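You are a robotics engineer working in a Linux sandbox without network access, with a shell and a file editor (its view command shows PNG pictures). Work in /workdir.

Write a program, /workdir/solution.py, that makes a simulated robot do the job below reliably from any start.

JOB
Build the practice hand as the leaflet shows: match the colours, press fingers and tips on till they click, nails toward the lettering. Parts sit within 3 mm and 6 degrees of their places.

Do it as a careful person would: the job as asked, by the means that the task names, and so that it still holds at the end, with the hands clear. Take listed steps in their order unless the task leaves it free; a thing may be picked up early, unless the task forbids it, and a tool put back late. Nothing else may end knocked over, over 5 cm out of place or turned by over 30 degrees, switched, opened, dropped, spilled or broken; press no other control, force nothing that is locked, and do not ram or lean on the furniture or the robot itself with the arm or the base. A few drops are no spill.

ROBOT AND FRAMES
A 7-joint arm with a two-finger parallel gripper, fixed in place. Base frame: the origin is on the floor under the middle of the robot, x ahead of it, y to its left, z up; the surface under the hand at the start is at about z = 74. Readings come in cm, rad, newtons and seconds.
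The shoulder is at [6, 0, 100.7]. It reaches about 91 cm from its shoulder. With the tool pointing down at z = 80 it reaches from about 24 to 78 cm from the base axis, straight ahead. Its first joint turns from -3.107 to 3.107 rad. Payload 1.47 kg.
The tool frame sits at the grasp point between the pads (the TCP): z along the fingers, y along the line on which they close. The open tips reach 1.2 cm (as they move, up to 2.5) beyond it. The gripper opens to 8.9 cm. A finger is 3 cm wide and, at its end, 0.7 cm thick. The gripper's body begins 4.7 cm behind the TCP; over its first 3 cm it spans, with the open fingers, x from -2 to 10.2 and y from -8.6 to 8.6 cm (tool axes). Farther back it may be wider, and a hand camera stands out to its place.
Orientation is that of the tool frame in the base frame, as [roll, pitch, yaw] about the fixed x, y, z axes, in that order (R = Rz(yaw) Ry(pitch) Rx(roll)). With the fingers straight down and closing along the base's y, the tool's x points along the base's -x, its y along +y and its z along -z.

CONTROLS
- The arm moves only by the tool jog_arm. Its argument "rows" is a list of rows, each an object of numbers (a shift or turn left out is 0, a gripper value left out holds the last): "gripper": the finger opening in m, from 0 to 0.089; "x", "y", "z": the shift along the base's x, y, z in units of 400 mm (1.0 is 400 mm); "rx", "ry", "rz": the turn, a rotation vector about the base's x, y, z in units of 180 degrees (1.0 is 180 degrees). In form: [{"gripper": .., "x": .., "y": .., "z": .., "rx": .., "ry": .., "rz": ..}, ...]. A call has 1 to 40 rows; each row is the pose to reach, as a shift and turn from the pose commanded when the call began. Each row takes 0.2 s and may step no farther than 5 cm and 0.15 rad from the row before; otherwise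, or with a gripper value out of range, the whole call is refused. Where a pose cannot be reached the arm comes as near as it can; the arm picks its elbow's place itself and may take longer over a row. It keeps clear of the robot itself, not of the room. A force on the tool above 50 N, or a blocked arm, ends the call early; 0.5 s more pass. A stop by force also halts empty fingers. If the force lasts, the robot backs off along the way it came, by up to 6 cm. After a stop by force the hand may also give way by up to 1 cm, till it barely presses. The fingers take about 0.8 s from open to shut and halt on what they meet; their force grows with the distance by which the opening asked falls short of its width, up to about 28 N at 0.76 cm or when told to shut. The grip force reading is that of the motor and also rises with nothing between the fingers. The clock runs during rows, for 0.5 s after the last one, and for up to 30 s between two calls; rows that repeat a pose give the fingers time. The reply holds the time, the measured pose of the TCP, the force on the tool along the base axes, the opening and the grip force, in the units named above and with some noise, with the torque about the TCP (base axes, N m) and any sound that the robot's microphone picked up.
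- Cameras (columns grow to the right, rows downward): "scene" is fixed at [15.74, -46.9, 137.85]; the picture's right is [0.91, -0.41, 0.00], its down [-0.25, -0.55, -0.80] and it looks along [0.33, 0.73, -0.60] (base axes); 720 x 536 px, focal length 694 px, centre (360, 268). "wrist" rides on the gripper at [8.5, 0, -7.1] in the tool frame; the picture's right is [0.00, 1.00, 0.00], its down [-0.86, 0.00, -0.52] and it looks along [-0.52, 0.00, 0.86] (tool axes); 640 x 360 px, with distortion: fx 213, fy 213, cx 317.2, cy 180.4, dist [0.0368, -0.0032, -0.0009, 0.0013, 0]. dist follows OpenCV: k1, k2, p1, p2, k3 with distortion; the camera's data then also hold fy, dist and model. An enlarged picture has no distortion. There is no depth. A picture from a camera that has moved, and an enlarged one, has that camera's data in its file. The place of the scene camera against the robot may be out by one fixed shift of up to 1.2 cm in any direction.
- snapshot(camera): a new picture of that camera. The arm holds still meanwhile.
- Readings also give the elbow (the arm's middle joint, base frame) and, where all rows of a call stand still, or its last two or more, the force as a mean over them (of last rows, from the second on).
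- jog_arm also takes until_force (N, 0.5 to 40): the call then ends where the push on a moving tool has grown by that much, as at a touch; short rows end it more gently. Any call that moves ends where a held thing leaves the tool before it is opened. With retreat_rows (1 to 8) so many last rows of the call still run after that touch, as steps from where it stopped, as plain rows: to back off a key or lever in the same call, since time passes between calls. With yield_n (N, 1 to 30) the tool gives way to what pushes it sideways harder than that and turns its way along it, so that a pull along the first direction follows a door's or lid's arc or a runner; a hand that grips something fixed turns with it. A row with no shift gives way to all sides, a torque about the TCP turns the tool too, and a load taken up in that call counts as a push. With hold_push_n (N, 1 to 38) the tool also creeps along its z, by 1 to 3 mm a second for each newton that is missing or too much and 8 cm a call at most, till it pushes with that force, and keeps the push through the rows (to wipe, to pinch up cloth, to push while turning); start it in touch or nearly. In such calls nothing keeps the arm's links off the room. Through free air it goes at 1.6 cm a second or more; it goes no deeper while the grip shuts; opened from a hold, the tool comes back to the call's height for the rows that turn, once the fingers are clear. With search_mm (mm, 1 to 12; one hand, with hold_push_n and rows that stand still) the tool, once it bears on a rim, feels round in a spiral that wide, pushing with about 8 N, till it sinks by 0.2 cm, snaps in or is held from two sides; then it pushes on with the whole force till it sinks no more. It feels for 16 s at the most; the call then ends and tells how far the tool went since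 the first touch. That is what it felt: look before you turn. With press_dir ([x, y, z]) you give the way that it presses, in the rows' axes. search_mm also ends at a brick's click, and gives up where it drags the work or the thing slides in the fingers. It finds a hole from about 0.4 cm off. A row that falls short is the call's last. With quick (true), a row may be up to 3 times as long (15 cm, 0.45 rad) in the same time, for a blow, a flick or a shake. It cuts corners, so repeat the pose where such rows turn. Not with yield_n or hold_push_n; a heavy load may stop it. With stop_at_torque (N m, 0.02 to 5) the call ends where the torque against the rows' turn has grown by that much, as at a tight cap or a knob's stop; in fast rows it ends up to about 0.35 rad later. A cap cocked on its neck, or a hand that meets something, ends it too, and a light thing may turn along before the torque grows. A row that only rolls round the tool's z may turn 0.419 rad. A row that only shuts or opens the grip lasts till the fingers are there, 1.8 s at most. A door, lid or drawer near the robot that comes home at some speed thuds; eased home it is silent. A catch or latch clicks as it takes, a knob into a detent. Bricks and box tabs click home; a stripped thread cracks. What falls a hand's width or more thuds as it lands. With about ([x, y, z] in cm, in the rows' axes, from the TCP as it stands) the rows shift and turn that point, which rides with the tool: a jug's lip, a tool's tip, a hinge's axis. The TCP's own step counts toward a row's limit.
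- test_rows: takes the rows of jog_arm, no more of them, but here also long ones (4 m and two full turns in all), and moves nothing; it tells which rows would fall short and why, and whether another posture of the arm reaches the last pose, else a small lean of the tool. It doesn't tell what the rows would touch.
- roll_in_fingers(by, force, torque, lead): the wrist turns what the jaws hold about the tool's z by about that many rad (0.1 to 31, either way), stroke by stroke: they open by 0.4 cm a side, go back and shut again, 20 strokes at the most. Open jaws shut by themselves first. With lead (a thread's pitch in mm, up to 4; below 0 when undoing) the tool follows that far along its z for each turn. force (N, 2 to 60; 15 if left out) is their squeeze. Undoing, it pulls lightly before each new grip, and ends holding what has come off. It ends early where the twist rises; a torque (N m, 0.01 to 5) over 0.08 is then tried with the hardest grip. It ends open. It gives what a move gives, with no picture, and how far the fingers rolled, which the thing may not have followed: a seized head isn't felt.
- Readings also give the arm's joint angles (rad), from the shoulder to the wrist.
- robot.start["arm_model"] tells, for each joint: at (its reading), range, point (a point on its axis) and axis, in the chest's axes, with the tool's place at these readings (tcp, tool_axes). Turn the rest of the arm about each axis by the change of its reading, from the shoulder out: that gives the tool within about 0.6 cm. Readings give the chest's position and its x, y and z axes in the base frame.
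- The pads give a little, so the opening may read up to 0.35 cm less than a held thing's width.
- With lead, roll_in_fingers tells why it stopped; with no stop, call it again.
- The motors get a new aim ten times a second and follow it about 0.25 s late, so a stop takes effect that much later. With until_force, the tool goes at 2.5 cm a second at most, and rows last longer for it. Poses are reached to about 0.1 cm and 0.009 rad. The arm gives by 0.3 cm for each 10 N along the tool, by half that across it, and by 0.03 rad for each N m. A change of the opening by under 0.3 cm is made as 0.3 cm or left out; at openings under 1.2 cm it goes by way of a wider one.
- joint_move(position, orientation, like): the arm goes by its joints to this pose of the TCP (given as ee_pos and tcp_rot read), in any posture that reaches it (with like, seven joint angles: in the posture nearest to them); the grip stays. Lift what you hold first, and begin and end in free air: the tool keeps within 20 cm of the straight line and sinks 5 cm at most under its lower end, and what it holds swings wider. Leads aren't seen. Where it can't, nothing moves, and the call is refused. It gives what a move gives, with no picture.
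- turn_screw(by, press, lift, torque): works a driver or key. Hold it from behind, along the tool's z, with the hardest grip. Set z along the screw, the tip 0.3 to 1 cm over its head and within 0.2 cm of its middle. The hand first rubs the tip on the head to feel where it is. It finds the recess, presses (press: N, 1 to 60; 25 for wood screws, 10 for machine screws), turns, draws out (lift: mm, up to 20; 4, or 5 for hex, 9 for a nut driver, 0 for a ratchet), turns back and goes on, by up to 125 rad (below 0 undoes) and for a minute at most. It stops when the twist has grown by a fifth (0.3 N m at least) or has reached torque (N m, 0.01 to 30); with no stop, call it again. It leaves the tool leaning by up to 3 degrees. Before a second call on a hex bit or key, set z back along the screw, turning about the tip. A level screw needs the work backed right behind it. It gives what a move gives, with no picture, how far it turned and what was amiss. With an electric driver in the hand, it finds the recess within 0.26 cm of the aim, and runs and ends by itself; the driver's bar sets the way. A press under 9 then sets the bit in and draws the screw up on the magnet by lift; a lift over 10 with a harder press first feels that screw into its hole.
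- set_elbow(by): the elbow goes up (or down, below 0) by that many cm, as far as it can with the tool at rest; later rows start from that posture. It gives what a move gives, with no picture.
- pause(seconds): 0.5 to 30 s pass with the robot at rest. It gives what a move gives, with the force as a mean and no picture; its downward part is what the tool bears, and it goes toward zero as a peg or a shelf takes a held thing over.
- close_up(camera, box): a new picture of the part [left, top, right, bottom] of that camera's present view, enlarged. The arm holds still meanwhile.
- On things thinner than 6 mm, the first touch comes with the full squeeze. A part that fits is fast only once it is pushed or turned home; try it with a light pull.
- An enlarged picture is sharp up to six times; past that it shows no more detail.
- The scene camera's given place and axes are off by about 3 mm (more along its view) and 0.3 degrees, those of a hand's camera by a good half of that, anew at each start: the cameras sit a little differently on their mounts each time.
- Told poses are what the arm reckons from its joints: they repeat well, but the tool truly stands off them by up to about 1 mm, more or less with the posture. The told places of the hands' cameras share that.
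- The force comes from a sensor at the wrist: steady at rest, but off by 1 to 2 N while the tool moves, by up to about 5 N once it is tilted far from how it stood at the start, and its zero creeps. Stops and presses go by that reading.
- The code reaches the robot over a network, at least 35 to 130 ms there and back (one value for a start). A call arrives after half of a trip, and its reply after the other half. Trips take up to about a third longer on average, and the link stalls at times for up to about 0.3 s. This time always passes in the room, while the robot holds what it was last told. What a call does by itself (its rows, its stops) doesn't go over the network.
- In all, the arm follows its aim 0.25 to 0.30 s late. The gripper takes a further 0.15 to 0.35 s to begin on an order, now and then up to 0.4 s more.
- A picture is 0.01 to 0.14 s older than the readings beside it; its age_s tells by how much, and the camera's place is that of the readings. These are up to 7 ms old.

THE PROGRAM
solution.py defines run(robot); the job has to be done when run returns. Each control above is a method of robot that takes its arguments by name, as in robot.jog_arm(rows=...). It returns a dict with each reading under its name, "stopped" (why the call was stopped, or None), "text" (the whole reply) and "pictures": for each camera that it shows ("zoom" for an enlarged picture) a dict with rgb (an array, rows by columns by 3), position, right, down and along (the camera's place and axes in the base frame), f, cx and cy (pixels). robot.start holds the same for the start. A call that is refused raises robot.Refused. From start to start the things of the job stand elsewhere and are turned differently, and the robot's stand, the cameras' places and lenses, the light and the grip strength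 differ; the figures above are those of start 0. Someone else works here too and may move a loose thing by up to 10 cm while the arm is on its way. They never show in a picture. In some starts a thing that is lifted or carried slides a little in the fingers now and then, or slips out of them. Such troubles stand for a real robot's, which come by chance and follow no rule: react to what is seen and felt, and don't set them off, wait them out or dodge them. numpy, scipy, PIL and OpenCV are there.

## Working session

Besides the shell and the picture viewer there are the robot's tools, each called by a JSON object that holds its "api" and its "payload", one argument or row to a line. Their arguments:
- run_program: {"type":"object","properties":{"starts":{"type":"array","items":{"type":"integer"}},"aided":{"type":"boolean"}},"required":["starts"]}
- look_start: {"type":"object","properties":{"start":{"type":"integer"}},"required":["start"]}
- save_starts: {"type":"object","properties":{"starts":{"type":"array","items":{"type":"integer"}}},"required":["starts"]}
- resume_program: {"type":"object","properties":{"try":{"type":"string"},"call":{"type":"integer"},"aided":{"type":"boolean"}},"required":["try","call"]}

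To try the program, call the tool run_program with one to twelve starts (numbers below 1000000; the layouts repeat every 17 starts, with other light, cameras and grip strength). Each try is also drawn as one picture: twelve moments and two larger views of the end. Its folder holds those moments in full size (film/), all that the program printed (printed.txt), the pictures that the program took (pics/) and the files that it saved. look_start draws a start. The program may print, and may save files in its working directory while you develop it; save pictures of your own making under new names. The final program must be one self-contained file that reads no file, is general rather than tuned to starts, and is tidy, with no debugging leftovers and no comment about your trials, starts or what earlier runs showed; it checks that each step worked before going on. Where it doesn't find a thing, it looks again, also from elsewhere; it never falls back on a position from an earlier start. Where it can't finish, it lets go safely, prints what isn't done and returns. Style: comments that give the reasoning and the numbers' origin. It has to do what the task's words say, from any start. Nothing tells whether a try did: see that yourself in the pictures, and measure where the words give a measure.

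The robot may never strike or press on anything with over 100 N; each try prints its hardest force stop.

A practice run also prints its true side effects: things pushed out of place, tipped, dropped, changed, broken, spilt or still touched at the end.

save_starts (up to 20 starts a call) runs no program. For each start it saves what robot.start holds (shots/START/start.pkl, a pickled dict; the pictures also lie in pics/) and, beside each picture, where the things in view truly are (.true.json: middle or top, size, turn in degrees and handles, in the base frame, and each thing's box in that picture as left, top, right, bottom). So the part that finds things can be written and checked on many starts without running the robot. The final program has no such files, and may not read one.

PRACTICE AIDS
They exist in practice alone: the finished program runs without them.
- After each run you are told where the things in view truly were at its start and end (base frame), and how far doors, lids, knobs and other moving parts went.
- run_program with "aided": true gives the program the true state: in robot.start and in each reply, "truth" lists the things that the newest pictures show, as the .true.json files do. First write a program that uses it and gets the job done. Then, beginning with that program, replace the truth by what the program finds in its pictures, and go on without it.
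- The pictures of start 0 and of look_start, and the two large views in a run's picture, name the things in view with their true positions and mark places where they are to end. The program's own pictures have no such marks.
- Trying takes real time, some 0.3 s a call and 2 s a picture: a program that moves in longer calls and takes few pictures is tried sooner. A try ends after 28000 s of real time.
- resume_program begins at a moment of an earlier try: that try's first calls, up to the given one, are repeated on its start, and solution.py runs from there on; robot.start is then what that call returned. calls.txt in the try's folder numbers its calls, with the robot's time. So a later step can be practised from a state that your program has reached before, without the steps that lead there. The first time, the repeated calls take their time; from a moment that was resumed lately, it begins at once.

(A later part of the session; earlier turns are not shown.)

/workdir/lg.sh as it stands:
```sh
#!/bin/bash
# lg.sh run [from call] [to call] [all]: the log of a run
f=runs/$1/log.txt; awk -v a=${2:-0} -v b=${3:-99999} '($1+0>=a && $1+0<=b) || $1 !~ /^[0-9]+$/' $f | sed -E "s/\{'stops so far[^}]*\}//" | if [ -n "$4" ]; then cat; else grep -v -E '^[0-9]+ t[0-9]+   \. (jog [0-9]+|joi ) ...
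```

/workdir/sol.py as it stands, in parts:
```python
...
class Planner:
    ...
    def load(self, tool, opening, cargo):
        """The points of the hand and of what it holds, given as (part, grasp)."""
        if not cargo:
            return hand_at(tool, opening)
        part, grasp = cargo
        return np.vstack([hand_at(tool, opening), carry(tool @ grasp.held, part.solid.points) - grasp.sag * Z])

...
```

{"api": "run_program", "payload": {
  "starts": [348,349,350,351,352,353,354,355,356,357,358,359],
  "aided": true
}}

```text
start 348: the program ran to its end; ended at 1073 s after 937 calls; force stops 0; side effects: none; picture: runs/062_start348/film.png
truly, at the start (base frame, cm): hand base middle [20.3, 59.5, 76.7], turned -50.0 degrees; wrist ring middle [-4.1, 77.3, 75.3], turned -175.0 degrees; plastic palm middle [10.8, 72.1, 79.8], turned 17.0 degrees; plastic thumb middle [38.8, 40.9, 75.9], turned 113.0 degrees; red nailed fingertip middle [40.5, 33.2, 75.7], turned -147.0 degrees; orange pegged finger middle [52.1, 34.5, 74.9], turned 57.0 degrees; orange nailed fingertip middle [35.1, 45.3, 75.6], turned -147.0 degrees; green pegged finger middle [25.5, 43.5, 75.7], turned 76.0 degrees; green nailed fingertip middle [44.5, 25.5, 74.8], turned 8.0 degrees; blue pegged finger middle [43.0, 37.7, 75.7], turned 31.0 degrees; blue nailed fingertip middle [27.3, 31.4, 75.6], turned 45.0 degrees; purple pegged finger middle [47.3, 30.1, 74.8], turned -160.0 degrees; purple nailed fingertip middle [37.5, 37.4, 75.5], turned 82.0 degrees; parts board middle [3.9, 71.1, 75.2], turned -45.0 degrees
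truly, at the end (base frame, cm): hand base middle [20.3, 59.6, 76.7], turned -50.0 degrees; wrist ring middle [20.3, 59.6, 76.5], turned 130.0 degrees; plastic palm middle [19.5, 60.6, 82.2], turned -51.0 degrees; plastic thumb middle [16.4, 64.4, 84.5], turned -149.0 degrees; red nailed fingertip middle [16.4, 64.4, 86.8], turned -52.0 degrees; orange pegged finger middle [18.3, 62.1, 88.9], turned -29.0 degrees; orange nailed fingertip middle [18.2, 62.1, 92.2], turned -51.0 degrees; green pegged finger middle [19.6, 60.4, 89.5], turned -54.0 degrees; green nailed fingertip middle [19.6, 60.4, 93.4], turned -51.0 degrees; blue pegged finger middle [21.0, 58.7, 89.1], turned -82.0 degrees; blue nailed fingertip middle [21.0, 58.7, 92.7], turned -50.0 degrees; purple pegged finger middle [22.4, 57.0, 88.2], turned -32.0 degrees; purple nailed fingertip middle [22.4, 57.0, 90.8], turned -51.0 degrees; practice hand leaflet middle [34.8, 78.5, 87.3], turned -54.0 degrees; parts board middle [3.9, 71.1, 75.2], turned -45.0 degrees
The hand is built.

start 349: the program ran to its end; ended at 1257 s after 1007 calls; force stops 0; side effects: none; picture: runs/062_start349/film.png
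truly, at the start (base frame, cm): hand base middle [10.4, 55.2, 76.7], turned -26.0 degrees; plastic palm middle [11.3, 73.3, 79.8], turned 125.0 degrees; plastic thumb middle [48.2, 36.8, 75.0], turned 143.0 degrees; red nailed fingertip middle [25.1, 37.7, 75.7], turned -51.0 degrees; orange pegged finger middle [45.9, 39.6, 74.9], turned -22.0 degrees; orange nailed fingertip middle [39.2, 32.5, 74.8], turned 174.0 degrees; green pegged finger middle [27.8, 47.7, 75.7], turned 86.0 degrees; green nailed fingertip middle [38.7, 38.7, 75.6], turned 74.0 degrees; blue pegged finger middle [37.0, 27.4, 74.9], turned 44.0 degrees; blue nailed fingertip middle [14.6, 35.4, 74.8], turned 73.0 degrees; purple pegged finger middle [42.3, 32.4, 74.8], turned -110.0 degrees; purple nailed fingertip middle [33.4, 43.6, 75.5], turned 104.0 degrees; parts board middle [31.8, 43.1, 74.8], turned -45.0 degrees; parts board middle [0.4, 74.6, 75.2], turned -45.0 degrees; practice hand leaflet middle [40.1, 74.3, 87.3], turned -42.0 degrees
truly, at the end (base frame, cm): hand base middle [10.4, 55.2, 76.7], turned -26.0 degrees; wrist ring middle [10.4, 55.2, 76.5], turned 153.0 degrees; plastic palm middle [9.1, 55.8, 82.2], turned -26.0 degrees; plastic thumb middle [4.8, 57.9, 84.5], turned 56.0 degrees; red nailed fingertip middle [4.8, 57.9, 86.8], turned -25.0 degrees; orange pegged finger middle [7.4, 56.6, 88.9], turned -16.0 degrees; orange nailed fingertip middle [7.4, 56.6, 92.2], turned -26.0 degrees; green pegged finger middle [9.4, 55.7, 89.5], turned -30.0 degrees; green nailed fingertip middle [9.4, 55.6, 93.4], turned -28.0 degrees; blue pegged finger middle [11.4, 54.7, 89.1], turned -73.0 degrees; blue nailed fingertip middle [11.3, 54.7, 92.7], turned -27.0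 degrees; purple pegged finger middle [13.3, 53.7, 88.2], turned -103.0 degrees; purple nailed fingertip middle [13.3, 53.7, 90.8], turned -26.0 degrees; parts board middle [0.4, 74.6, 75.2], turned -45.0 degrees; parts board middle [31.8, 43.1, 74.8], turned -45.0 degrees; practice hand leaflet middle [40.1, 74.3, 87.3], turned -42.0 degrees
Trying again: too little room to take the ring that way
Trying again: the orange tip has slipped from the jaws
The hand is built.

start 350: the program ran to its end; ended at 1345 s after 1162 calls; force stops 0; side effects: none; picture: runs/062_start350/film.png
truly, at the start (base frame, cm): hand base middle [49.0, 26.0, 76.7], turned -17.0 degrees; wrist ring middle [41.5, 40.4, 75.5], turned 145.0 degrees; plastic palm middle [44.3, 53.2, 79.8], turned 87.0 degrees; plastic thumb middle [45.0, -0.8, 75.8], turned -57.0 degrees; red nailed fingertip middle [57.0, -10.9, 74.9], turned 12.0 degrees; orange pegged finger middle [50.6, 2.4, 75.9], turned 96.0 degrees; orange nailed fingertip middle [44.7, -8.1, 74.9], turned -120.0 degrees; green pegged finger middle [45.6, 14.3, 74.9], turned -86.0 degrees; green nailed fingertip middle [51.3, -9.7, 74.8], turned 147.0 degrees; blue pegged finger middle [53.1, -5.7, 75.7], turned -107.0 degrees; blue nailed fingertip middle [35.9, 6.7, 75.6], turned -17.0 degrees; purple pegged finger middle [55.9, 0.2, 75.6], turned -128.0 degrees; purple nailed fingertip middle [37.2, -2.2, 75.5], turned 138.0 degrees; parts board middle [48.0, 3.0, 74.8], turned -90.0 degrees; practice hand leaflet middle [75.6, 33.0, 87.3], turned -99.0 degrees; parts board middle [44.4, 46.9, 75.2], turned -93.0 degrees
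truly, at the end (base frame, cm): hand base middle [49.0, 26.0, 76.7], turned -17.0 degrees; wrist ring middle [49.0, 26.0, 76.5], turned 163.0 degrees; plastic palm middle [47.6, 26.5, 82.2], turned -17.0 degrees; plastic thumb middle [43.0, 27.9, 84.5], turned 46.0 degrees; red nailed fingertip middle [43.0, 27.9, 86.8], turned -11.0 degrees; orange pegged finger middle [45.8, 27.0, 88.9], turned -146.0 degrees; orange nailed fingertip middle [45.8, 27.0, 92.2], turned -16.0 degrees; green pegged finger middle [47.9, 26.4, 89.5], turned 91.0 degrees; green nailed fingertip middle [47.9, 26.4, 93.4], turned -16.0 degrees; blue pegged finger middle [50.0, 25.7, 89.1], turned 63.0 degrees; blue nailed fingertip middle [50.0, 25.7, 92.7], turned -17.0 degrees; purple pegged finger middle [52.1, 25.1, 88.2], turned -24.0 degrees; purple nailed fingertip middle [52.1, 25.1, 90.8], turned -15.0 degrees; practice hand leaflet middle [75.6, 33.0, 87.3], turned -99.0 degrees; parts board middle [44.4, 46.9, 75.2], turned -93.0 degrees; parts board middle [48.0, 3.1, 74.8], turned -90.0 degrees
Trying again: the purple tip has slid in the jaws
The hand is built.

start 351: the program ran to its end; ended at 1238 s after 984 calls; force stops 0; side effects: none; picture: runs/062_start351/film.png
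truly, at the start (base frame, cm): hand base middle [48.7, 22.3, 76.7], turned 166.0 degrees; wrist ring middle [39.2, 39.3, 75.3], turned -35.0 degrees; plastic palm middle [49.5, 49.9, 79.8], turned 157.0 degrees; plastic thumb middle [43.7, -3.8, 75.8], turned -105.0 degrees; red nailed fingertip middle [57.7, -17.4, 74.9], turned -62.0 degrees; orange pegged finger middle [50.9, -2.1, 75.7], turned 98.0 degrees; orange nailed fingertip middle [47.1, -13.8, 74.8], turned -97.0 degrees; green pegged finger middle [59.6, 5.6, 75.7], turned -30.0 degrees; green nailed fingertip middle [55.2, -14.2, 74.9], turned 169.0 degrees; blue pegged finger middle [56.7, -11.5, 75.7], turned 1.0 degrees; blue nailed fingertip middle [33.6, 4.5, 74.9], turned -88.0 degrees; purple pegged finger middle [47.3, -3.9, 75.7], turned 173.0 degrees; purple nailed fingertip middle [42.9, -17.5, 74.8], turned -149.0 degrees; parts board middle [48.0, -2.0, 74.8], turned -90.0 degrees; practice hand leaflet middle [75.6, 16.3, 87.3], turned -93.0 degrees; parts board middle [50.3, 42.1, 75.2], turned -91.0 degrees
truly, at the end (base frame, cm): hand base middle [48.7, 22.3, 76.7], turned 166.0 degrees; wrist ring middle [48.7, 22.4, 76.5], turned 166.0 degrees; plastic palm middle [50.0, 22.0, 82.2], turned 166.0 degrees; plastic thumb middle [54.7, 20.8, 84.5], turned -60.0 degrees; red nailed fingertip middle [54.7, 20.9, 86.8], turned 166.0 degrees; orange pegged finger middle [51.9, 21.5, 88.9], turned -137.0 degrees; orange nailed fingertip middle [51.9, 21.6, 92.2], turned 168.0 degrees; green pegged finger middle [49.8, 22.1, 89.5], turned -65.0 degrees; green nailed fingertip middle [49.8, 22.1, 93.4], turned 167.0 degrees; blue pegged finger middle [47.6, 22.6, 89.1], turned -152.0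 degrees; blue nailed fingertip middle [47.6, 22.7, 92.7], turned 168.0 degrees; purple pegged finger middle [45.5, 23.2, 88.2], turned -66.0 degrees; purple nailed fingertip middle [45.5, 23.2, 90.8], turned 167.0 degrees; practice hand leaflet middle [75.6, 16.3, 87.3], turned -93.0 degrees; parts board middle [50.3, 42.1, 75.2], turned -91.0 degrees
Trying again: too little room to take the red tip that way
The hand is built.

start 352: the program ran to its end; ended at 434 s after 448 calls; force stops 0; side effects: ph thumb tip on the floor; picture: runs/062_start352/film.png
truly, at the start (base frame, cm): hand base middle [13.8, 55.1, 76.7], turned 83.0 degrees; wrist ring middle [-0.9, 61.3, 75.5], turned -55.0 degrees; plastic palm middle [-0.6, 75.4, 79.8], turned -35.0 degrees; plastic thumb middle [37.9, 37.9, 75.8], turned 168.0 degrees; red nailed fingertip middle [24.6, 40.1, 76.6], turned -45.0 degrees; orange pegged finger middle [38.2, 25.4, 74.9], turned -88.0 degrees; orange nailed fingertip middle [34.5, 51.6, 75.6], turned -47.0 degrees; green pegged finger middle [27.7, 31.6, 75.7], turned 65.0 degrees; green nailed fingertip middle [42.9, 34.4, 74.8], turned 25.0 degrees; blue pegged finger middle [44.5, 40.8, 75.5], turned 24.0 degrees; blue nailed fingertip middle [34.2, 59.6, 74.9], turned 93.0 degrees; purple pegged finger middle [50.0, 40.0, 74.8], turned -176.0 degrees; purple nailed fingertip middle [40.3, 31.9, 74.7], turned 34.0 degrees; parts board middle [31.8, 43.1, 74.8], turned -45.0 degrees
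truly, at the end (base frame, cm): hand base middle [13.8, 55.1, 76.7], turned 83.0 degrees; wrist ring middle [13.8, 55.1, 76.5], turned -97.0 degrees; plastic palm middle [13.6, 53.8, 82.2], turned 83.0 degrees; plastic thumb middle [13.1, 49.0, 84.5], turned -21.0 degrees; orange pegged finger middle [38.2, 25.4, 74.9], turned -88.0 degrees; orange nailed fingertip middle [34.5, 51.6, 75.6], turned -47.0 degrees; green pegged finger middle [27.7, 31.6, 75.7], turned 65.0 degrees; green nailed fingertip middle [42.9, 34.4, 74.8], turned 25.0 degrees; blue pegged finger middle [44.5, 40.8, 75.5], turned 24.0 degrees; blue nailed fingertip middle [34.2, 59.6, 74.9], turned 93.0 degrees; purple pegged finger middle [50.0, 40.0, 74.8], turned -176.0 degrees; purple nailed fingertip middle [40.3, 31.9, 74.7], turned 34.0 degrees
Trying again: the palm has slid in the jaws
Trying again: the red tip has slipped from the jaws
Looking from elsewhere: the arm falls short
Trying again: the red tip is not to be seen
Looking from elsewhere: the arm falls short
Trying again: the red tip is not to be seen
Looking from elsewhere: the arm falls short
Giving up: the red tip is not to be seen
Not done: red tip, orange finger, green finger, blue finger, purple finger, orange tip, green tip, blue tip, purple tip

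start 353: the program ran to its end; ended at 1388 s after 1176 calls; force stops 0; side effects: none; picture: runs/062_start353/film.png
truly, at the start (base frame, cm): hand base middle [23.3, 57.8, 76.7], turned 156.0 degrees; wrist ring middle [24.3, 80.1, 75.3], turned 122.0 degrees; plastic palm middle [0.0, 66.9, 75.5], turned 164.0 degrees; plastic thumb middle [53.7, 42.0, 75.0], turned -70.0 degrees; red nailed fingertip middle [52.1, 37.3, 74.9], turned -71.0 degrees; orange pegged finger middle [37.0, 46.1, 75.7], turned -24.0 degrees; orange nailed fingertip middle [41.9, 42.5, 75.6], turned 120.0 degrees; green pegged finger middle [37.0, 35.8, 75.7], turned -31.0 degrees; green nailed fingertip middle [58.1, 40.3, 74.8], turned 75.0 degrees; blue pegged finger middle [60.1, 44.7, 74.9], turned 111.0 degrees; blue nailed fingertip middle [39.0, 53.9, 75.6], turned 178.0 degrees; purple pegged finger middle [32.2, 41.7, 75.6], turned 127.0 degrees; purple nailed fingertip middle [44.4, 44.5, 75.5], turned -60.0 degrees; parts board middle [42.4, 46.7, 74.8], turned -45.0 degrees; parts board middle [11.0, 78.1, 75.2], turned -45.0 degrees
truly, at the end (base frame, cm): hand base middle [23.3, 57.8, 76.7], turned 156.0 degrees; wrist ring middle [23.3, 57.8, 76.5], turned 156.0 degrees; plastic palm middle [24.6, 57.2, 82.2], turned 155.0 degrees; plastic thumb middle [28.9, 55.1, 84.5], turned 123.0 degrees; red nailed fingertip middle [29.0, 55.2, 86.8], turned 156.0 degrees; orange pegged finger middle [26.3, 56.4, 88.9], turned 47.0 degrees; orange nailed fingertip middle [26.3, 56.4, 92.2], turned 154.0 degrees; green pegged finger middle [24.3, 57.3, 89.5], turned 29.0 degrees; green nailed fingertip middle [24.3, 57.4, 93.4], turned 156.0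 degrees; blue pegged finger middle [22.3, 58.3, 89.1], turned -1.0 degrees; blue nailed fingertip middle [22.4, 58.3, 92.7], turned 156.0 degrees; purple pegged finger middle [20.4, 59.2, 88.2], turned 83.0 degrees; purple nailed fingertip middle [20.4, 59.3, 90.8], turned 156.0 degrees; parts board middle [42.4, 46.7, 74.8], turned -45.0 degrees; parts board middle [11.0, 78.1, 75.2], turned -45.0 degrees; practice hand leaflet middle [39.0, 87.9, 87.3], turned -50.0 degrees
The hand is built.

start 354: the program ran to its end; ended at 1167 s after 955 calls; force stops 0; side effects: none; picture: runs/062_start354/film.png
truly, at the start (base frame, cm): hand base middle [22.0, 55.9, 76.7], turned 39.0 degrees; wrist ring middle [9.1, 63.3, 75.5], turned 130.0 degrees; plastic palm middle [2.2, 70.8, 79.8], turned 26.0 degrees; plastic thumb middle [48.4, 30.5, 75.0], turned -67.0 degrees; red nailed fingertip middle [44.6, 33.2, 74.9], turned -63.0 degrees; orange pegged finger middle [41.0, 41.3, 75.7], turned -10.0 degrees; orange nailed fingertip middle [46.6, 45.3, 75.6], turned -35.0 degrees; green pegged finger middle [33.4, 52.1, 75.5], turned -177.0 degrees; green nailed fingertip middle [31.2, 37.3, 75.6], turned 170.0 degrees; blue pegged finger middle [54.2, 36.9, 74.9], turned 59.0 degrees; blue nailed fingertip middle [39.6, 55.1, 75.6], turned 51.0 degrees; purple pegged finger middle [37.0, 44.9, 75.6], turned -20.0 degrees; purple nailed fingertip middle [34.5, 39.0, 75.5], turned -102.0 degrees; parts board middle [10.2, 75.2, 75.2], turned -54.0 degrees
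truly, at the end (base frame, cm): hand base middle [22.0, 55.9, 76.7], turned 39.0 degrees; wrist ring middle [21.9, 55.9, 76.5], turned -141.0 degrees; plastic palm middle [20.9, 55.0, 82.2], turned 39.0 degrees; plastic thumb middle [17.2, 52.0, 84.5], turned -73.0 degrees; red nailed fingertip middle [17.2, 52.0, 86.8], turned 38.0 degrees; orange pegged finger middle [19.4, 53.8, 88.9], turned -160.0 degrees; orange nailed fingertip middle [19.4, 53.8, 92.2], turned 38.0 degrees; green pegged finger middle [21.1, 55.2, 89.5], turned 72.0 degrees; green nailed fingertip middle [21.1, 55.2, 93.4], turned 39.0 degrees; blue pegged finger middle [22.8, 56.6, 89.1], turned 8.0 degrees; blue nailed fingertip middle [22.8, 56.6, 92.7], turned 39.0 degrees; purple pegged finger middle [24.5, 58.0, 88.2], turned 6.0 degrees; purple nailed fingertip middle [24.5, 58.0, 90.8], turned 39.0 degrees; practice hand leaflet middle [41.5, 77.8, 87.3], turned -49.0 degrees; parts board middle [10.2, 75.2, 75.2], turned -54.0 degrees; parts board middle [38.9, 43.1, 74.8], turned -45.0 degrees
The hand is built.

start 355: the program ran to its end; ended at 1060 s after 835 calls; force stops 0; side effects: none; picture: runs/062_start355/film.png
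truly, at the start (base frame, cm): hand base middle [21.9, 52.8, 76.7], turned -79.0 degrees; wrist ring middle [17.1, 76.7, 75.5], turned -110.0 degrees; plastic palm middle [12.1, 83.0, 79.8], turned -149.0 degrees; plastic thumb middle [60.7, 35.2, 75.0], turned 180.0 degrees; red nailed fingertip middle [34.4, 32.5, 75.7], turned 79.0 degrees; orange pegged finger middle [50.2, 31.0, 74.9], turned -52.0 degrees; orange nailed fingertip middle [46.4, 47.4, 75.6], turned 26.0 degrees; green pegged finger middle [45.8, 52.6, 75.7], turned -92.0 degrees; green nailed fingertip middle [44.8, 36.2, 75.6], turned 104.0 degrees; blue pegged finger middle [49.6, 25.4, 74.9], turned 139.0 degrees; blue nailed fingertip middle [28.2, 41.7, 74.8], turned -149.0 degrees; purple pegged finger middle [48.9, 21.0, 74.8], turned -97.0 degrees; purple nailed fingertip middle [54.3, 33.4, 74.7], turned 94.0 degrees; parts board middle [11.0, 71.1, 75.2], turned -45.0 degrees; parts board middle [42.4, 39.6, 74.8], turned -45.0 degrees
truly, at the end (base frame, cm): hand base middle [21.9, 52.8, 76.7], turned -79.0 degrees; wrist ring middle [21.9, 52.8, 76.5], turned 101.0 degrees; plastic palm middle [21.6, 54.1, 82.2], turned -79.0 degrees; plastic thumb middle [20.7, 58.9, 84.5], turned 10.0 degrees; red nailed fingertip middle [20.7, 58.8, 86.9], turned -79.0 degrees; orange pegged finger middle [21.3, 56.0, 88.9], turned 81.0 degrees; orange nailed fingertip middle [21.2, 56.0, 92.2], turned -78.0 degrees; green pegged finger middle [21.7, 53.9, 89.5], turned -24.0 degrees; green nailed fingertip middle [28.5, 56.0, 74.9], turned -161.0 degrees; blue pegged finger middle [22.1, 51.7, 89.1], turned -1.0 degrees; blue nailed fingertip middle [28.2, 41.7, 74.8], turned -149.0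 degrees; purple pegged finger middle [22.5, 49.5, 88.2], turned -32.0 degrees; purple nailed fingertip middle [54.3, 33.4, 74.7], turned 94.0 degrees; practice hand leaflet middle [45.5, 75.0, 87.3], turned -43.0 degrees; parts board middle [42.4, 39.6, 74.8], turned -45.0 degrees; parts board middle [11.0, 71.1, 75.2], turned -45.0 degrees
Trying again: the ring has slid in the jaws
Trying again: the green tip has slipped from the jaws
Trying again: no way to take the green tip
Trying again: no way to take the green tip
Giving up: no way to take the green tip
Not done: green tip, blue tip, purple tip

start 356: the program ran to its end; ended at 1080 s after 878 calls; force stops 0; side effects: none; picture: runs/062_start356/film.png
truly, at the start (base frame, cm): hand base middle [18.1, 61.5, 76.7], turned 89.0 degrees; wrist ring middle [1.2, 70.1, 75.5], turned 160.0 degrees; plastic palm middle [-3.7, 78.1, 79.8], turned 66.0 degrees; plastic thumb middle [32.1, 40.1, 75.8], turned -136.0 degrees; red nailed fingertip middle [24.6, 40.1, 76.6], turned -45.0 degrees; orange pegged finger middle [39.3, 39.4, 75.7], turned -140.0 degrees; orange nailed fingertip middle [45.3, 38.7, 74.8], turned 139.0 degrees; green pegged finger middle [22.7, 28.6, 74.9], turned 29.0 degrees; green nailed fingertip middle [28.8, 35.9, 76.6], turned -45.0 degrees; blue pegged finger middle [40.0, 30.4, 74.9], turned -9.0 degrees; blue nailed fingertip middle [30.2, 53.8, 75.6], turned -57.0 degrees; purple pegged finger middle [35.5, 50.4, 75.6], turned 53.0 degrees; purple nailed fingertip middle [28.5, 45.1, 75.5], turned -89.0 degrees; parts board middle [31.8, 43.1, 74.8], turned -45.0 degrees
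truly, at the end (base frame, cm): hand base middle [18.1, 61.5, 76.7], turned 89.0 degrees; wrist ring middle [18.1, 61.5, 76.5], turned 89.0 degrees; plastic palm middle [18.1, 60.1, 82.2], turned 89.0 degrees; plastic thumb middle [18.0, 55.3, 84.5], turned -22.0 degrees; red nailed fingertip middle [18.0, 55.3, 86.8], turned 86.0 degrees; orange pegged finger middle [18.1, 58.2, 88.9], turned -158.0 degrees; orange nailed fingertip middle [18.1, 58.2, 92.2], turned 88.0 degrees; green pegged finger middle [18.1, 60.4, 89.5], turned 92.0 degrees; green nailed fingertip middle [18.2, 60.4, 93.4], turned 90.0 degrees; blue pegged finger middle [18.2, 62.6, 89.1], turned 43.0 degrees; blue nailed fingertip middle [18.2, 62.6, 92.7], turned 88.0 degrees; purple pegged finger middle [18.2, 64.8, 88.2], turned 88.0 degrees; purple nailed fingertip middle [18.3, 64.8, 90.8], turned 89.0 degrees; practice hand leaflet middle [33.7, 80.7, 87.3], turned -45.0 degrees; parts board middle [31.8, 43.1, 74.8], turned -45.0 degrees; parts board middle [0.4, 74.6, 75.2], turned -45.0 degrees
The hand is built.

start 357: the program ran to its end; ended at 1028 s after 797 calls; force stops 0; side effects: none; picture: runs/062_start357/film.png
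truly, at the start (base frame, cm): hand base middle [44.6, 25.9, 76.7], turned -130.0 degrees; wrist ring middle [55.6, 42.6, 75.5], turned 13.0 degrees; plastic palm middle [54.2, 54.1, 79.8], turned -83.0 degrees; plastic thumb middle [52.5, 1.3, 75.8], turned -45.0 degrees; red nailed fingertip middle [48.2, -0.4, 75.7], turned 47.0 degrees; orange pegged finger middle [39.0, 1.1, 75.7], turned 152.0 degrees; orange nailed fingertip middle [49.1, -5.4, 75.6], turned -12.0 degrees; green pegged finger middle [54.8, 7.4, 75.7], turned -150.0 degrees; green nailed fingertip middle [50.5, -11.1, 74.9], turned 48.0 degrees; blue pegged finger middle [55.8, -3.0, 77.7], turned -90.0 degrees; blue nailed fingertip middle [42.8, 11.9, 75.6], turned 88.0 degrees; purple pegged finger middle [50.8, 6.0, 76.7], turned -90.0 degrees; purple nailed fingertip middle [55.1, -13.2, 74.7], turned 38.0 degrees; parts board middle [48.0, 3.0, 74.8], turned -90.0 degrees; practice hand leaflet middle [74.7, 16.5, 87.3], turned -83.0 degrees
truly, at the end (base frame, cm): hand base middle [44.6, 25.9, 76.7], turned -130.0 degrees; wrist ring middle [44.6, 25.9, 76.5], turned 49.0 degrees; plastic palm middle [45.6, 26.9, 82.2], turned -130.0 degrees; plastic thumb middle [48.7, 30.6, 84.5], turned 126.0 degrees; red nailed fingertip middle [48.7, 30.6, 86.8], turned -129.0 degrees; orange pegged finger middle [46.8, 28.4, 88.9], turned 152.0 degrees; orange nailed fingertip middle [46.8, 28.4, 92.2], turned -129.0 degrees; green pegged finger middle [45.4, 26.7, 89.5], turned -4.0 degrees; green nailed fingertip middle [45.4, 26.7, 93.4], turned -130.0 degrees; blue pegged finger middle [44.0, 25.0, 89.1], turned -43.0 degrees; blue nailed fingertip middle [41.9, 18.1, 74.9], turned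 82.0 degrees; purple pegged finger middle [42.5, 23.4, 88.2], turned -50.0 degrees; purple nailed fingertip middle [55.1, -13.2, 74.7], turned 38.0 degrees; parts board middle [48.0, 3.0, 74.8], turned -90.0 degrees; practice hand leaflet middle [74.7, 16.5, 87.3], turned -83.0 degrees; parts board middle [48.0, 47.5, 75.2], turned -90.0 degrees
Trying again: the orange tip has slipped from the jaws
Trying again: the blue tip has slipped from the jaws
Trying again: no way to take the blue tip
Trying again: no way to take the blue tip
Giving up: no way to take the blue tip
Not done: blue tip, purple tip

start 358: the program ran to its end; ended at 1275 s after 993 calls; force stops 0; side effects: none; picture: runs/062_start358/film.png
truly, at the start (base frame, cm): hand base middle [8.2, 61.0, 76.7], turned 159.0 degrees; wrist ring middle [-6.7, 71.1, 75.5], turned -23.0 degrees; plastic palm middle [-0.3, 77.1, 79.8], turned 138.0 degrees; plastic thumb middle [36.4, 37.0, 75.0], turned -64.0 degrees; red nailed fingertip middle [29.4, 42.1, 75.7], turned -114.0 degrees; orange pegged finger middle [22.6, 46.1, 75.7], turned 67.0 degrees; orange nailed fingertip middle [34.8, 51.0, 75.6], turned 64.0 degrees; green pegged finger middle [21.8, 57.1, 74.9], turned 114.0 degrees; green nailed fingertip middle [23.6, 40.1, 75.6], turned -78.0 degrees; blue pegged finger middle [36.0, 31.2, 74.9], turned 18.0 degrees; blue nailed fingertip middle [16.3, 41.5, 75.6], turned -23.0 degrees; purple pegged finger middle [43.8, 42.2, 74.8], turned -8.0 degrees; purple nailed fingertip middle [39.5, 39.6, 74.8], turned 148.0 degrees; parts board middle [28.3, 46.7, 74.8], turned -45.0 degrees
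truly, at the end (base frame, cm): hand base middle [8.2, 61.0, 76.7], turned 159.0 degrees; wrist ring middle [8.3, 61.0, 76.5], turned -21.0 degrees; plastic palm middle [9.5, 60.5, 82.2], turned 159.0 degrees; plastic thumb middle [14.0, 58.8, 84.5], turned 176.0 degrees; red nailed fingertip middle [14.0, 58.8, 86.8], turned 161.0 degrees; orange pegged finger middle [11.3, 59.8, 88.9], turned 98.0 degrees; orange nailed fingertip middle [11.3, 59.8, 92.2], turned 159.0 degrees; green pegged finger middle [9.2, 60.6, 89.5], turned 46.0 degrees; green nailed fingertip middle [9.3, 60.6, 93.4], turned 160.0 degrees; blue pegged finger middle [7.2, 61.4, 89.1], turned 30.0 degrees; blue nailed fingertip middle [7.2, 61.4, 92.7], turned 159.0 degrees; purple pegged finger middle [5.1, 62.1, 88.2], turned 61.0 degrees; purple nailed fingertip middle [5.1, 62.2, 90.8], turned 159.0 degrees; practice hand leaflet middle [29.1, 82.1, 87.3], turned -41.0 degrees; parts board middle [-3.2, 78.1, 75.2], turned -45.0 degrees; parts board middle [28.3, 46.7, 74.8], turned -45.0 degrees
Trying again: the jaws missed the ring
The hand is built.

start 359: the program ran to its end; ended at 1168 s after 919 calls; force stops 0; side effects: none; picture: runs/062_start359/film.png
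truly, at the start (base frame, cm): hand base middle [49.6, 19.7, 76.7], turned -35.0 degrees; wrist ring middle [45.6, 51.0, 75.5], turned -29.0 degrees; plastic palm middle [50.1, 37.9, 79.8], turned 167.0 degrees; plastic thumb middle [47.3, 1.6, 75.8], turned -68.0 degrees; red nailed fingertip middle [40.8, 1.0, 76.6], turned -90.0 degrees; orange pegged finger middle [45.0, -17.2, 74.9], turned 73.0 degrees; orange nailed fingertip middle [51.9, -3.5, 75.6], turned -39.0 degrees; green pegged finger middle [40.4, 5.2, 75.7], turned -156.0 degrees; green nailed fingertip middle [37.3, -3.2, 75.6], turned -65.0 degrees; blue pegged finger middle [52.2, -7.6, 75.7], turned -62.0 degrees; blue nailed fingertip middle [52.0, 4.9, 75.6], turned -24.0 degrees; purple pegged finger middle [56.1, -14.3, 74.8], turned -53.0 degrees; purple nailed fingertip middle [45.6, -10.1, 75.5], turned -88.0 degrees; parts board middle [48.0, -2.0, 74.8], turned -90.0 degrees; practice hand leaflet middle [75.5, 21.7, 87.3], turned -89.0 degrees
truly, at the end (base frame, cm): hand base middle [49.7, 19.7, 76.7], turned -35.0 degrees; wrist ring middle [49.6, 19.7, 76.5], turned -35.0 degrees; plastic palm middle [48.5, 20.4, 82.2], turned -35.0 degrees; plastic thumb middle [44.6, 23.2, 84.5], turned 108.0 degrees; red nailed fingertip middle [44.6, 23.2, 86.8], turned -37.0 degrees; orange pegged finger middle [47.0, 21.5, 88.9], turned -162.0 degrees; orange nailed fingertip middle [46.9, 21.5, 92.2], turned -35.0 degrees; green pegged finger middle [48.8, 20.3, 89.5], turned -3.0 degrees; green nailed fingertip middle [48.7, 20.2, 93.4], turned -34.0 degrees; blue pegged finger middle [50.6, 19.0, 89.1], turned 41.0 degrees; blue nailed fingertip middle [50.5, 19.0, 92.7], turned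 -36.0 degrees; purple pegged finger middle [52.4, 17.7, 88.2], turned -127.0 degrees; purple nailed fingertip middle [52.3, 17.7, 90.8], turned -35.0 degrees; practice hand leaflet middle [75.5, 21.7, 87.3], turned -89.0 degrees; parts board middle [48.0, -2.0, 74.8], turned -90.0 degrees; parts board middle [47.6, 42.4, 75.2], turned -91.0 degrees
The hand is built.
```

```bash
cd /workdir && for s in 352 355 357; do echo "=== $s"; a=$(grep "has slipped" runs/062_start$s/log.txt | tail -1 | awk '{print $1}'); ./lg.sh 062_start$s $((a-6)) $((a+3)) all | cut -c1-175; done; echo "=== 350"; grep -E "(seated|held|confirm|cfm) red tip" runs/062_start350/log.txt | cut -c1-150; echo; for s in 348 349 350 351 353 354 355 356 357 358 359; do f=runs/062_start$s/log.txt; echo "$s pops $(grep -c pop $f) snaps $(grep -c snap $f) at38: $(grep -c 'pushed 38' $f) tilt $(grep ' eased ' $f | awk '{if($NF>m)m=$NF}END{print m}')"; done
```

```text
=== 352
228 t260   . jog 11 {'until_force': 4.0} [24.29 40.31 77.55] F [0.2 -0.1 0.1] o 3.12 0.10   
229 t261   . jog 1  [24.39 40.27 77.58] F [0.3 -0.1 0.2] o 2.09 27.70   
230 t262   . jog 2  [24.34 40.31 79.58] F [0.0 -0.2 0.0] o 2.09 28.20   
231 t263   . pau  {'seconds': 0.5} [24.31 40.31 79.55] F [0.3 -0.1 -0.1] o 2.09 28.10   
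232 t263 held red tip q 0.94 slid [0.02 0.00 -0.00] turned [-0.9 0.5 -0.0] T(0) d[-0.03 0.07 0.00] tilt 1/1 yaw -43/-45
232 t263   == step red tip 2 cpu 25
233 t266   . jog 11  [24.34 40.36 80.33] F [0.4 -0.3 0.3] o 2.09 28.10   
234 t268   . jog 10  [16.15 46.62 90.46] F [0.3 -0.3 -0.1] o 0.00 20.30  stopped in row 8: the held thing left the tool 
234 t268 PRINT Trying again: the red tip has slipped from the jaws
234 t268   == step red tip 3 cpu 25
235 t269   . jog 1  [16.14 46.64 90.46] F [0.2 -0.1 -0.2] o 0.00 20.10   {'heard': 'thud'}
236 t270   . jog 1  [16.14 46.64 90.46] F [0.2 -0.2 -0.1] o 2.47 0.10   
237 t273   . jog 8  [16.17 46.55 105.55] F [0.4 0.0 0.0] o 2.47 0.10   
=== 355
785 t921   . jog 1  [46.53 25.54 81.71] F [-0.2 0.5 -0.2] o 3.14 0.10   
786 t924   . jog 11 {'until_force': 4.0} [46.55 25.44 76.78] F [-0.2 0.2 -0.1] o 3.14 0.00   
787 t925   . jog 1  [46.54 25.54 76.77] F [-0.3 -0.1 -0.2] o 1.82 27.30   
788 t926   . jog 2  [46.51 25.47 78.77] F [-0.4 0.1 -0.4] o 1.82 28.30   
789 t927   . pau  {'seconds': 0.5} [46.49 25.49 78.76] F [-0.3 0.2 -0.3] o 1.82 28.60   
790 t927 held green tip q 0.95 slid [0.03 0.00 0.02] turned [0.4 -0.8 -3.7] T(0) d[-0.03 0.02 -0.03] tilt 1/0 yaw -63/-63
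790 t927   == step green tip 4 cpu 78
791 t930   . jog 9  [33.52 40.37 83.03] F [-0.3 0.4 -0.2] o 0.00 20.00  stopped in row 9: the held thing left the tool 
791 t930 PRINT Trying again: the green tip has slipped from the jaws
791 t930   == step green tip 5 cpu 79
792 t931   . jog 1  [33.51 40.36 83.02] F [-0.2 0.1 -0.2] o 0.00 20.60   
793 t932   . jog 1  [33.51 40.36 83.02] F [-0.4 0.2 -0.2] o 2.50 0.00   
794 t935   . jog 12  [33.53 40.35 105.06] F [-0.3 0.2 -0.4] o 2.50 0.00   
=== 357
749 t898   . pau  {'seconds': 0.5} [43.01 11.79 80.72] F [-0.6 0.6 0.3] o 2.91 0.10   
750 t898 confirm blue tip q 0.97 v1 moved [0.01 0.01 0.00] 0.6 T(0) d[0.01 0.01 -0.04] tilt 92/92 yaw 90/90
750 t898 grasp blue tip stand merit 0.08 lean 27 camz -0.46 w 1.88 open 3.08 q [0.3 0.4 -0.0 2.1 0.1 1.1 0.1]
751 t899   . jog 1  [43.03 11.94 80.73] F [-0.5 0.5 0.6] o 2.91 0.20   
752 t901   . jog 7 {'until_force': 4.0} [43.07 12.00 77.70] F [0.0 0.6 1.2] o 2.91 0.00   
753 t903   . jog 1  [43.08 11.99 77.72] F [-0.1 0.1 1.1] o 1.83 27.90   
754 t904   . jog 2  [43.04 11.97 79.67] F [-0.4 0.5 0.4] o 1.71 0.10   
755 t905   . pau  {'seconds': 0.5} [43.06 11.97 79.65] F [-0.6 0.6 0.4] o 0.00 21.60   
755 t905 PRINT Trying again: the blue tip has slipped from the jaws
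755 t905   == step blue tip 2 cpu 59
756 t905   . jog 1  [43.06 11.97 79.65] F [-0.6 0.5 0.4] o 0.00 21.70  stopped in row 1: the held thing left the tool 
757 t906   . jog 1  [43.06 11.97 79.65] F [-0.7 0.5 0.3] o 0.00 21.30   
758 t908   . jog 1  [43.06 11.97 79.65] F [-0.6 0.5 0.4] o 2.49 0.10   
=== 350
122 t128 cfm red tip q 0.80 v1 moved [0.09 0.04 -0.05] 3.3 T(0) d[-0.18 0.16 0.06] tilt 92/93 yaw 11/12
209 t232 confirm red tip q 0.92 v2 moved [0.13 0.01 -0.11] 2.9 T(0) d[-0.05 0.16 -0.05] tilt 93/93 yaw 8/12
213 t237 confirm red tip q 0.89 v1 moved [0.02 -0.02 0.04] 2.4 T(0) d[-0.02 0.14 -0.01] tilt 93/93 yaw 9/12
219 t243 held red tip q 0.92 slid [0.01 0.04 -0.01] turned [-1.5 -0.1 0.5] T(0) d[0.01 0.10 -0.05] tilt 93/93 yaw 10/12
223 t251 held red tip q 0.94 slid [0.00 0.01 -0.00] turned [1.0 -0.0 -0.3] T(0) d[0.02 0.05 -0.02] tilt 0/1 yaw -134/-135
239 t270 confirm red tip q 0.88 v1 moved [0.22 -0.07 0.01] 2.8 T(0) d[0.05 0.14 0.03] tilt 0/0 yaw -132/-136
243 t275 confirm red tip q 0.77 v1 moved [0.02 -0.06 -0.02] 1.8 T(0) d[0.07 0.08 0.01] tilt 0/0 yaw -134/-136
249 t283 held red tip q 0.96 slid [0.04 -0.01 0.01] turned [-0.8 -0.1 0.5] T(0) d[0.11 -0.01 0.01] tilt 1/0 yaw -135/-136
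253 t290 held red tip q 0.91 slid [-0.01 0.01 -0.00] turned [-0.4 0.3 0.6] T(0) d[-0.04 0.02 -0.06] tilt 0/1 yaw -19/-20
269 t308 confirm red tip q 0.97 v1 moved [-0.06 0.05 0.00] 0.4 T(0) d[-0.15 0.03 -0.00] tilt 0/1 yaw -18/-20
269 t308 seated red tip [-0.07 0.02 0.00] [-0.3 0.0 -0.3] T(0) d[-0.15 0.03 -0.00] tilt 0/1 yaw -18/-20
1041 t1231 confirm red tip q 0.70 v2 moved [0.19 -0.08 0.01] 2.9 T(0) d[0.05 0.15 0.02] tilt 0/0 yaw -22/-19
1041 t1231 confirm red tip q 0.37 v2 moved [0.10 -0.09 0.03] 21.6 T(0) d[0.01 0.16 0.04] tilt 1/0 yaw 20/-19
1041 t1231 confirm red tip q 0.35 v2 moved [0.20 -0.02 -0.01] 10.9 T(0) d[0.03 0.25 -0.00] tilt 0/0 yaw -90/-19
1041 t1231 confirm red tip q 0.25 v2 moved [0.13 -0.06 0.04] 7.0 T(0) d[0.06 0.23 0.05] tilt 1/0 yaw 108/-19
1041 t1231 confirm red tip q 0.37 v2 moved [0.16 -0.09 0.05] 9.6 T(0) d[0.01 0.23 0.05] tilt 1/0 yaw -129/-19
1041 t1231 confirm red tip q 0.37 v2 moved [0.18 -0.09 0.05] 18.1 T(0) d[0.07 0.24 0.06] tilt 1/0 yaw 143/-19
1041 t1231 confirm red tip q 0.70 v2 moved [0.19 -0.08 0.01] 2.9 T(0) d[0.05 0.15 0.02] tilt 0/0 yaw -22/-19
1041 t1231 seated red tip [0.15 0.02 0.01] [0.3 -0.2 -3.1] T(0) d[0.05 0.15 0.02] tilt 0/0 yaw -22/-19
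1043 t1231 confirm red tip q 0.60 v1 moved [0.08 0.01 -0.00] 0.5 T(0) d[-0.00 0.20 0.00] tilt 0/0 yaw -22/-19
1043 t1231 seated red tip [0.00 0.00 0.00] [0.0 0.0 -3.1] T(0) d[-0.08 0.19 0.01] tilt 0/0 yaw -22/-19
1056 t1249 confirm red tip q 0.89 v1 moved [0.06 0.04 -0.01] 1.6 T(0) d[-0.12 0.03 -0.00] tilt 1/0 yaw -17/-16
1056 t1249 seated red tip [0.03 0.04 -0.01] [-0.5 0.3 1.5] T(0) d[-0.12 0.03 -0.00] tilt 1/0 yaw -17/-16
1071 t1259 confirm red tip q 0.67 v2 moved [0.18 0.10 0.03] 3.6 T(0) d[0.06 0.13 0.02] tilt 0/0 yaw -20/-16
1071 t1259 confirm red tip q 0.34 v2 moved [0.02 0.09 0.03] 21.1 T(0) d[-0.05 0.14 0.03] tilt 1/0 yaw 22/-16
1071 t1259 confirm red tip q 0.37 v2 moved [0.19 0.17 -0.00] 5.6 T(0) d[0.04 0.24 -0.00] tilt 1/0 yaw -82/-16
1071 t1259 confirm red tip q 0.18 v2 moved [0.00 0.12 0.04] 5.9 T(0) d[-0.05 0.21 0.04] tilt 1/0 yaw 97/-16
1071 t1259 confirm red tip q 0.34 v2 moved [0.15 0.12 0.04] 12.4 T(0) d[0.01 0.23 0.04] tilt 1/0 yaw -125/-16
1071 t1259 confirm red tip q 0.36 v2 moved [0.14 0.12 0.05] 7.3 T(0) d[0.04 0.24 0.05] tilt 1/0 yaw 170/-16
1071 t1259 confirm red tip q 0.67 v2 moved [0.18 0.10 0.03] 3.6 T(0) d[0.06 0.13 0.02] tilt 0/0 yaw -20/-16
1071 t1259 seated red tip [0.18 0.21 0.02] [-0.0 0.1 -2.0] T(0) d[0.06 0.13 0.02] tilt 0/0 yaw -20/-16
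1073 t1259 confirm red tip q 0.56 v1 moved [0.17 0.19 -0.00] 0.4 T(0) d[-0.01 0.18 0.01] tilt 0/0 yaw -21/-16
1073 t1259 seated red tip [0.00 0.00 0.00] [0.0 0.0 -2.0] T(0) d[-0.18 -0.01 0.01] tilt 0/0 yaw -20/-16
1086 t1276 confirm red tip q 0.80 v1 moved [-0.01 -0.11 0.00] 1.6 T(0) d[-0.19 -0.02 0.01] tilt 1/1 yaw -17/-12
1086 t1276 seated red tip [0.02 -0.09 0.00] [0.5 0.3 1.5] T(0) d[-0.19 -0.02 0.01] tilt 1/1 yaw -17/-12
1161 t1342 confirm red tip q 0.66 v2 moved [0.19 0.14 0.04] 2.5 T(0) d[0.10 0.11 0.05] tilt 0/1 yaw -15/-11
1161 t1342 confirm red tip q 0.33 v2 moved [0.06 0.13 0.03] 21.7 T(0) d[0.02 0.12 0.04] tilt 1/1 yaw 21/-11
1161 t1342 confirm red tip q 0.32 v2 moved [0.20 0.20 -0.00] 14.7 T(0) d[0.08 0.21 0.01] tilt 0/1 yaw -92/-11
1161 t1342 confirm red tip q 0.16 v2 moved [0.09 0.17 0.04] 7.2 T(0) d[0.06 0.20 0.05] tilt 1/1 yaw 110/-11
1161 t1342 confirm red tip q 0.35 v2 moved [0.16 0.14 0.03] 5.5 T(0) d[0.05 0.20 0.04] tilt 0/1 yaw -132/-11
1161 t1342 confirm red tip q 0.34 v2 moved [0.17 0.15 0.03] 6.1 T(0) d[0.11 0.22 0.04] tilt 0/1 yaw 169/-11
1161 t1342 confirm red tip q 0.66 v2 moved [0.19 0.14 0.04] 2.5 T(0) d[0.10 0.11 0.05] tilt 0/1 yaw -15/-11
1161 t1342 seated red tip [0.16 0.08 0.04] [-0.0 -0.0 3.9] T(0) d[0.10 0.11 0.05] tilt 0/1 yaw -15/-11

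348 pops 0 snaps 10 at38: 0 tilt 19.77
349 pops 0 snaps 10 at38: 0 tilt 20.17
350 pops 0 snaps 10 at38: 1 tilt 7.76
351 pops 0 snaps 10 at38: 1 tilt 1.59
353 pops 0 snaps 10 at38: 0 tilt 1.93
354 pops 0 snaps 10 at38: 0 tilt 9.91
355 pops 0 snaps 7 at38: 0 tilt 2.02
356 pops 0 snaps 10 at38: 0 tilt 1.62
357 pops 0 snaps 8 at38: 0 tilt 9.80
358 pops 0 snaps 10 at38: 0 tilt 30.48
359 pops 0 snaps 10 at38: 2 tilt 2.00
```

```bash
cd /workdir && ls runs/062_start350/fits | grep -E "^(1041|1071|1161)" | grep red | head -3; ls runs/062_start350/ov | grep -E "^(1041|1071|1161).*red"; grep -n "def shove" -B2 -A48 src/h_plan.py; grep -n "def blocker" -A16 src/h_plan.py; cat off.py | head -40
```

```text
1041_216_c_red-tip.pkl
1041_217_c_red-tip.pkl
1041_218_c_red-tip.pkl
1041_c_red-tip_0.jpg
1071_c_red-tip_0.jpg
1161_c_red-tip_0.jpg
391-        return sorted(ways[:40], key=lambda way: not frees(way)) + ways[40:]
392-
393:    def shove(self, part):
394-        """How the shut jaws can push a part to more room: the tool's first and last pose and the
395-        posture; or None.  They come down where that is free, and may pass under an overhang."""
396-        world, centre = self.world, part.centre()
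397-        clutter, everything = world.clutter(part), world.clutter()
398-        low = np.append(centre[:2], carry(part.pose, part.solid.points)[:, 2].min() + 0.3)
399-        # The jaws' flat backs push best, and they face the way at yaws of 90 degrees.
400-        attitudes = list(itertools.product((0, 20, -20, 40, -40, 55), (90, 270, 0, 180, 45, 135, 225, 315)))
401-        for way, (lean, yaw) in itertools.product(self.escapes(part, clutter), attitudes):
402-            tool = tool_pose((0, 0, 0), heading(way) + yaw, lean)
403-            points = hand_at(tool, 0)
404-            tool = shift(low - points[points[:, 2] < points[:, 2].min() + 0.05].mean(0)) @ tool
405-            points = hand_at(tool, 0)
406-            tips = points[points[:, 2] < centre[2] + 1]
407-            reach = np.arange(-part.solid.radius - 6, -1, 0.5)[:, None] * unit(way)
408-            touch = next((at for at in reach if part.solid.contains(part.pose, tips + at).any()), reach[-1])
409-            for start in (touch - back * unit(way) for back in (1, 2, 3, 5)):
410-                track = np.linspace(start, touch + way, 20)[:, None]
411-                rise = max(0, 0.3 + np.max(world.floor(tips + track) - tips[:, 2])) * Z
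412-                if low[2] + rise[2] < centre[2] + 0.1 and everything.room(points + start + rise) >= 0.25:
413-                    break
414-            else:
415-                continue
416-            first, last = (shift(at[0] + rise) @ tool for at in track[[0, -1]])
417-            swept = np.vstack(points[points[:, 2] < world.level + 27] + track + rise)
418-            if any(apart(miss, first) < 1.5 for miss in part.misses) or clutter.gap(swept) < 0.2:
419-                continue
420-            swept = swept[swept[:, 2] < clutter.tops[1][clutter.cells(swept)] + 0.25]
421-            if not any(solid.contains(pose, swept, 0.2).any() for solid, pose in world.things(part)):
422-                joints = self.reach(first, 0, None, everything)
423-                if joints is not None and self.posture(last, clutter, joints) is not None:
424-                    return first, last, joints
425-
426-    def regrip(self, part, pose):
427-        """A grasp of a part at a pose on its seat, like the one that put it there; or None."""
428-        clutter, found = self.world.clutter(part), []
429-        for grasp in grasps(part, pose, self.aside(part)):
430-            if grasp.use == "fit" and twist(grasp.tool @ grasp.held, pose) < 1:
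431-                joints = self.at_seat(grasp.tool, grasp.width + 1, None, clutter)
432-                if joints is not None:
433-                    found.append(grasp._replace(merit=grasp.merit - twist(grasp.tool, self.arm.tool) / 200,
434-                                                opening=grasp.width + 1, joints=joints))
435-        return max(found, key=lambda grasp: grasp.merit, default=None)
436-
437-    def spots(self, part, clutter, radius, near):
438-        """Flat, free places on the table, the most suitable first."""
439-        places = block(*[np.arange(-78, 78, 1.5)] * 2, (0,)) + self.chain.shoulder
440-        found = []
441-        for place, inside in zip(places, self.world.inside(places)):
354:    def blocker(self, part, *waiting):
355-        """A loose part that can be taken and has to go before another can; or None."""
356-        around = self.world.loose(part.centre(), 14, part, *waiting)
357-        for count, other in enumerate(around, 1):
358-            if self.grasp(part, clutter=self.world.clutter(part, *around[:count])):
359-                free = self.grasp(other, uses=("stand", "shift"))
360-                return other if free else self.blocker(other, part, *waiting)
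361-
362-    def escapes(self, part, clutter):
363-        """Level ways on which a loose part can slide to where there is more room, the best first."""
364-        world = self.world
365-        things, body = world.things(part), carry(part.pose, surface(part.solid.corners, 0.5))
366-        around = np.vstack([carry(pose, surface(solid.corners, 1.0)) for solid, pose in things])
367-        around = around[np.linalg.norm((around - part.centre())[:, :2], axis=1) < 25]
368-
369-        def caught(way):        # it climbs a step of 3 mm
370-            return sum(solid.contains(pose, body + way + 0.3 * Z).sum()
# offline access to a run's saved state
import sys,types,pickle,glob,os
src=open('/workdir/sol.py').read()+open('/workdir/exp/trace.py').read()+"STOP=None\nRESUME=None\n"
exec(compile(src,'sol+trace','exec'),globals())
from mont import mont
class Fake:
    Refused=RuntimeError
    def __init__(s,run): s.start=pickle.load(open(f'/workdir/runs/{run}/start.pkl','rb'))
def builder(run,st):
    G.log=sys.stdout
    b=Builder(Fake(run))
    if not isinstance(st,dict): st=pickle.load(open(f'/workdir/runs/{run}/state/{st}.pkl','rb'))
    restore(b,st); b.arm.tool,b.arm.joints,b.arm.opening=st['tool'],st['joints'],st['opening']; return b
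def part(b,name): return next(p for p in b.world.parts if p.name==name)
def views_of(d):
    return [View(dict(rgb=cv2.imdecode(v['jpg'],1)[:,:,::-1],f=v['f'],cx=v['c'][0],cy=v['c'][1]),v['pose'],d['state']['gains'],[(jaws_solid(v['hand'][0]),v['hand'][1]),(knuckles_solid(v['hand'][0]),v['hand'][1])] if v['hand'] else []) for v in d['views']]
def fitfile(run,pat):
    f=sorted(glob.glob(f'/workdir/runs/{run}/fits/{pat}*'))[-1]; d=pickle.load(open(f,'rb')); G.truth=d['truth']; return builder(run,d['state']),views_of(d),d
def draw(v,things,others=()):
    im=np.clip(v.rgb[:,:,::-1],0,255).astype(np.uint8).copy()
    for i,(so,T) in enumerate(things):
        try: P,n,c=outline(so,T,v,[t for k,t in enumerate(things) if k!=i]+list(others))
        except Exception: continue
        for p in v.project(carry(T,P)): im[int(p[1]),int(p[0]):int(p[0])+2]=(255,255,0)
    return im
PAL=dict(red=(0,0,255),orange=(0,128,255),green=(0,200,0),blue=(255,60,0),purple=(200,0,160),gold=(0,255,255),board=(130,130,40),skin=(200,190,255),wood=(30,60,90),white=(255,255,255),black=(60,60,60))
def classes(view):
    S=np.stack([view.share(c) for c in PAL]); im=np.array(list(PAL.values()),np.uint8)[S.argmax(0)]; im[S.max(0)<0.5]=0; return im
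np.set_printoptions(precision=2,suppress=True,linewidth=200)
def plan_view(b,centre,half=10,px=640,extra=(),name=None):
    """schematic top view: x up, y left"""
    im=np.full((px,px,3),(90,150,190),np.uint8); k=px/2/half
    def P(p): p=np.asarray(p); return np.round(16*np.stack([px/2-(p[...,1]-centre[1])*k,px/2-(p[...,0]-centre[0])*k],-1)).astype(np.int32)
    pieces=[]
    for so,T in b.world.boards+b.world.things():
        for col,c in zip(so.colours,so.corners): c=carry(T,c); pieces.append((c[:,2].max(),col,c))
    for z,col,c in sorted(pieces,key=lambda t:t[0]):
        h=cv2.convexHull(P(c)); cv2.fillConvexPoly(im,h,PAL.get(col,(90,90,90)),cv2.LINE_AA,4); cv2.polylines(im,[h],True,(0,0,0),1,cv2.LINE_AA,4)
    for so,T in extra:
        for c in so.corners: cv2.polylines(im,[cv2.convexHull(P(carry(T,c)))],True,(255,255,255),1,cv2.LINE_AA,4)
```

```bash
cd /workdir && cat > /tmp/v.py <<'EOF'
import pickle,glob,cv2,numpy as np
f=sorted(glob.glob('/workdir/runs/062_start350/fits/1071_*red-tip*'))[0]
d=pickle.load(open(f,'rb'))
ims=[cv2.imdecode(v['jpg'],1) for v in d['views']]
ov=cv2.imread(glob.glob('/workdir/runs/062_start350/ov/1071_c_red-tip*')[0])
row=np.hstack([i[:, 140:500] for i in ims+[ov]])
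cv2.imwrite('/tmp/v.png',row)
EOF
./x /tmp/v.py
```

```text
(no output)
```

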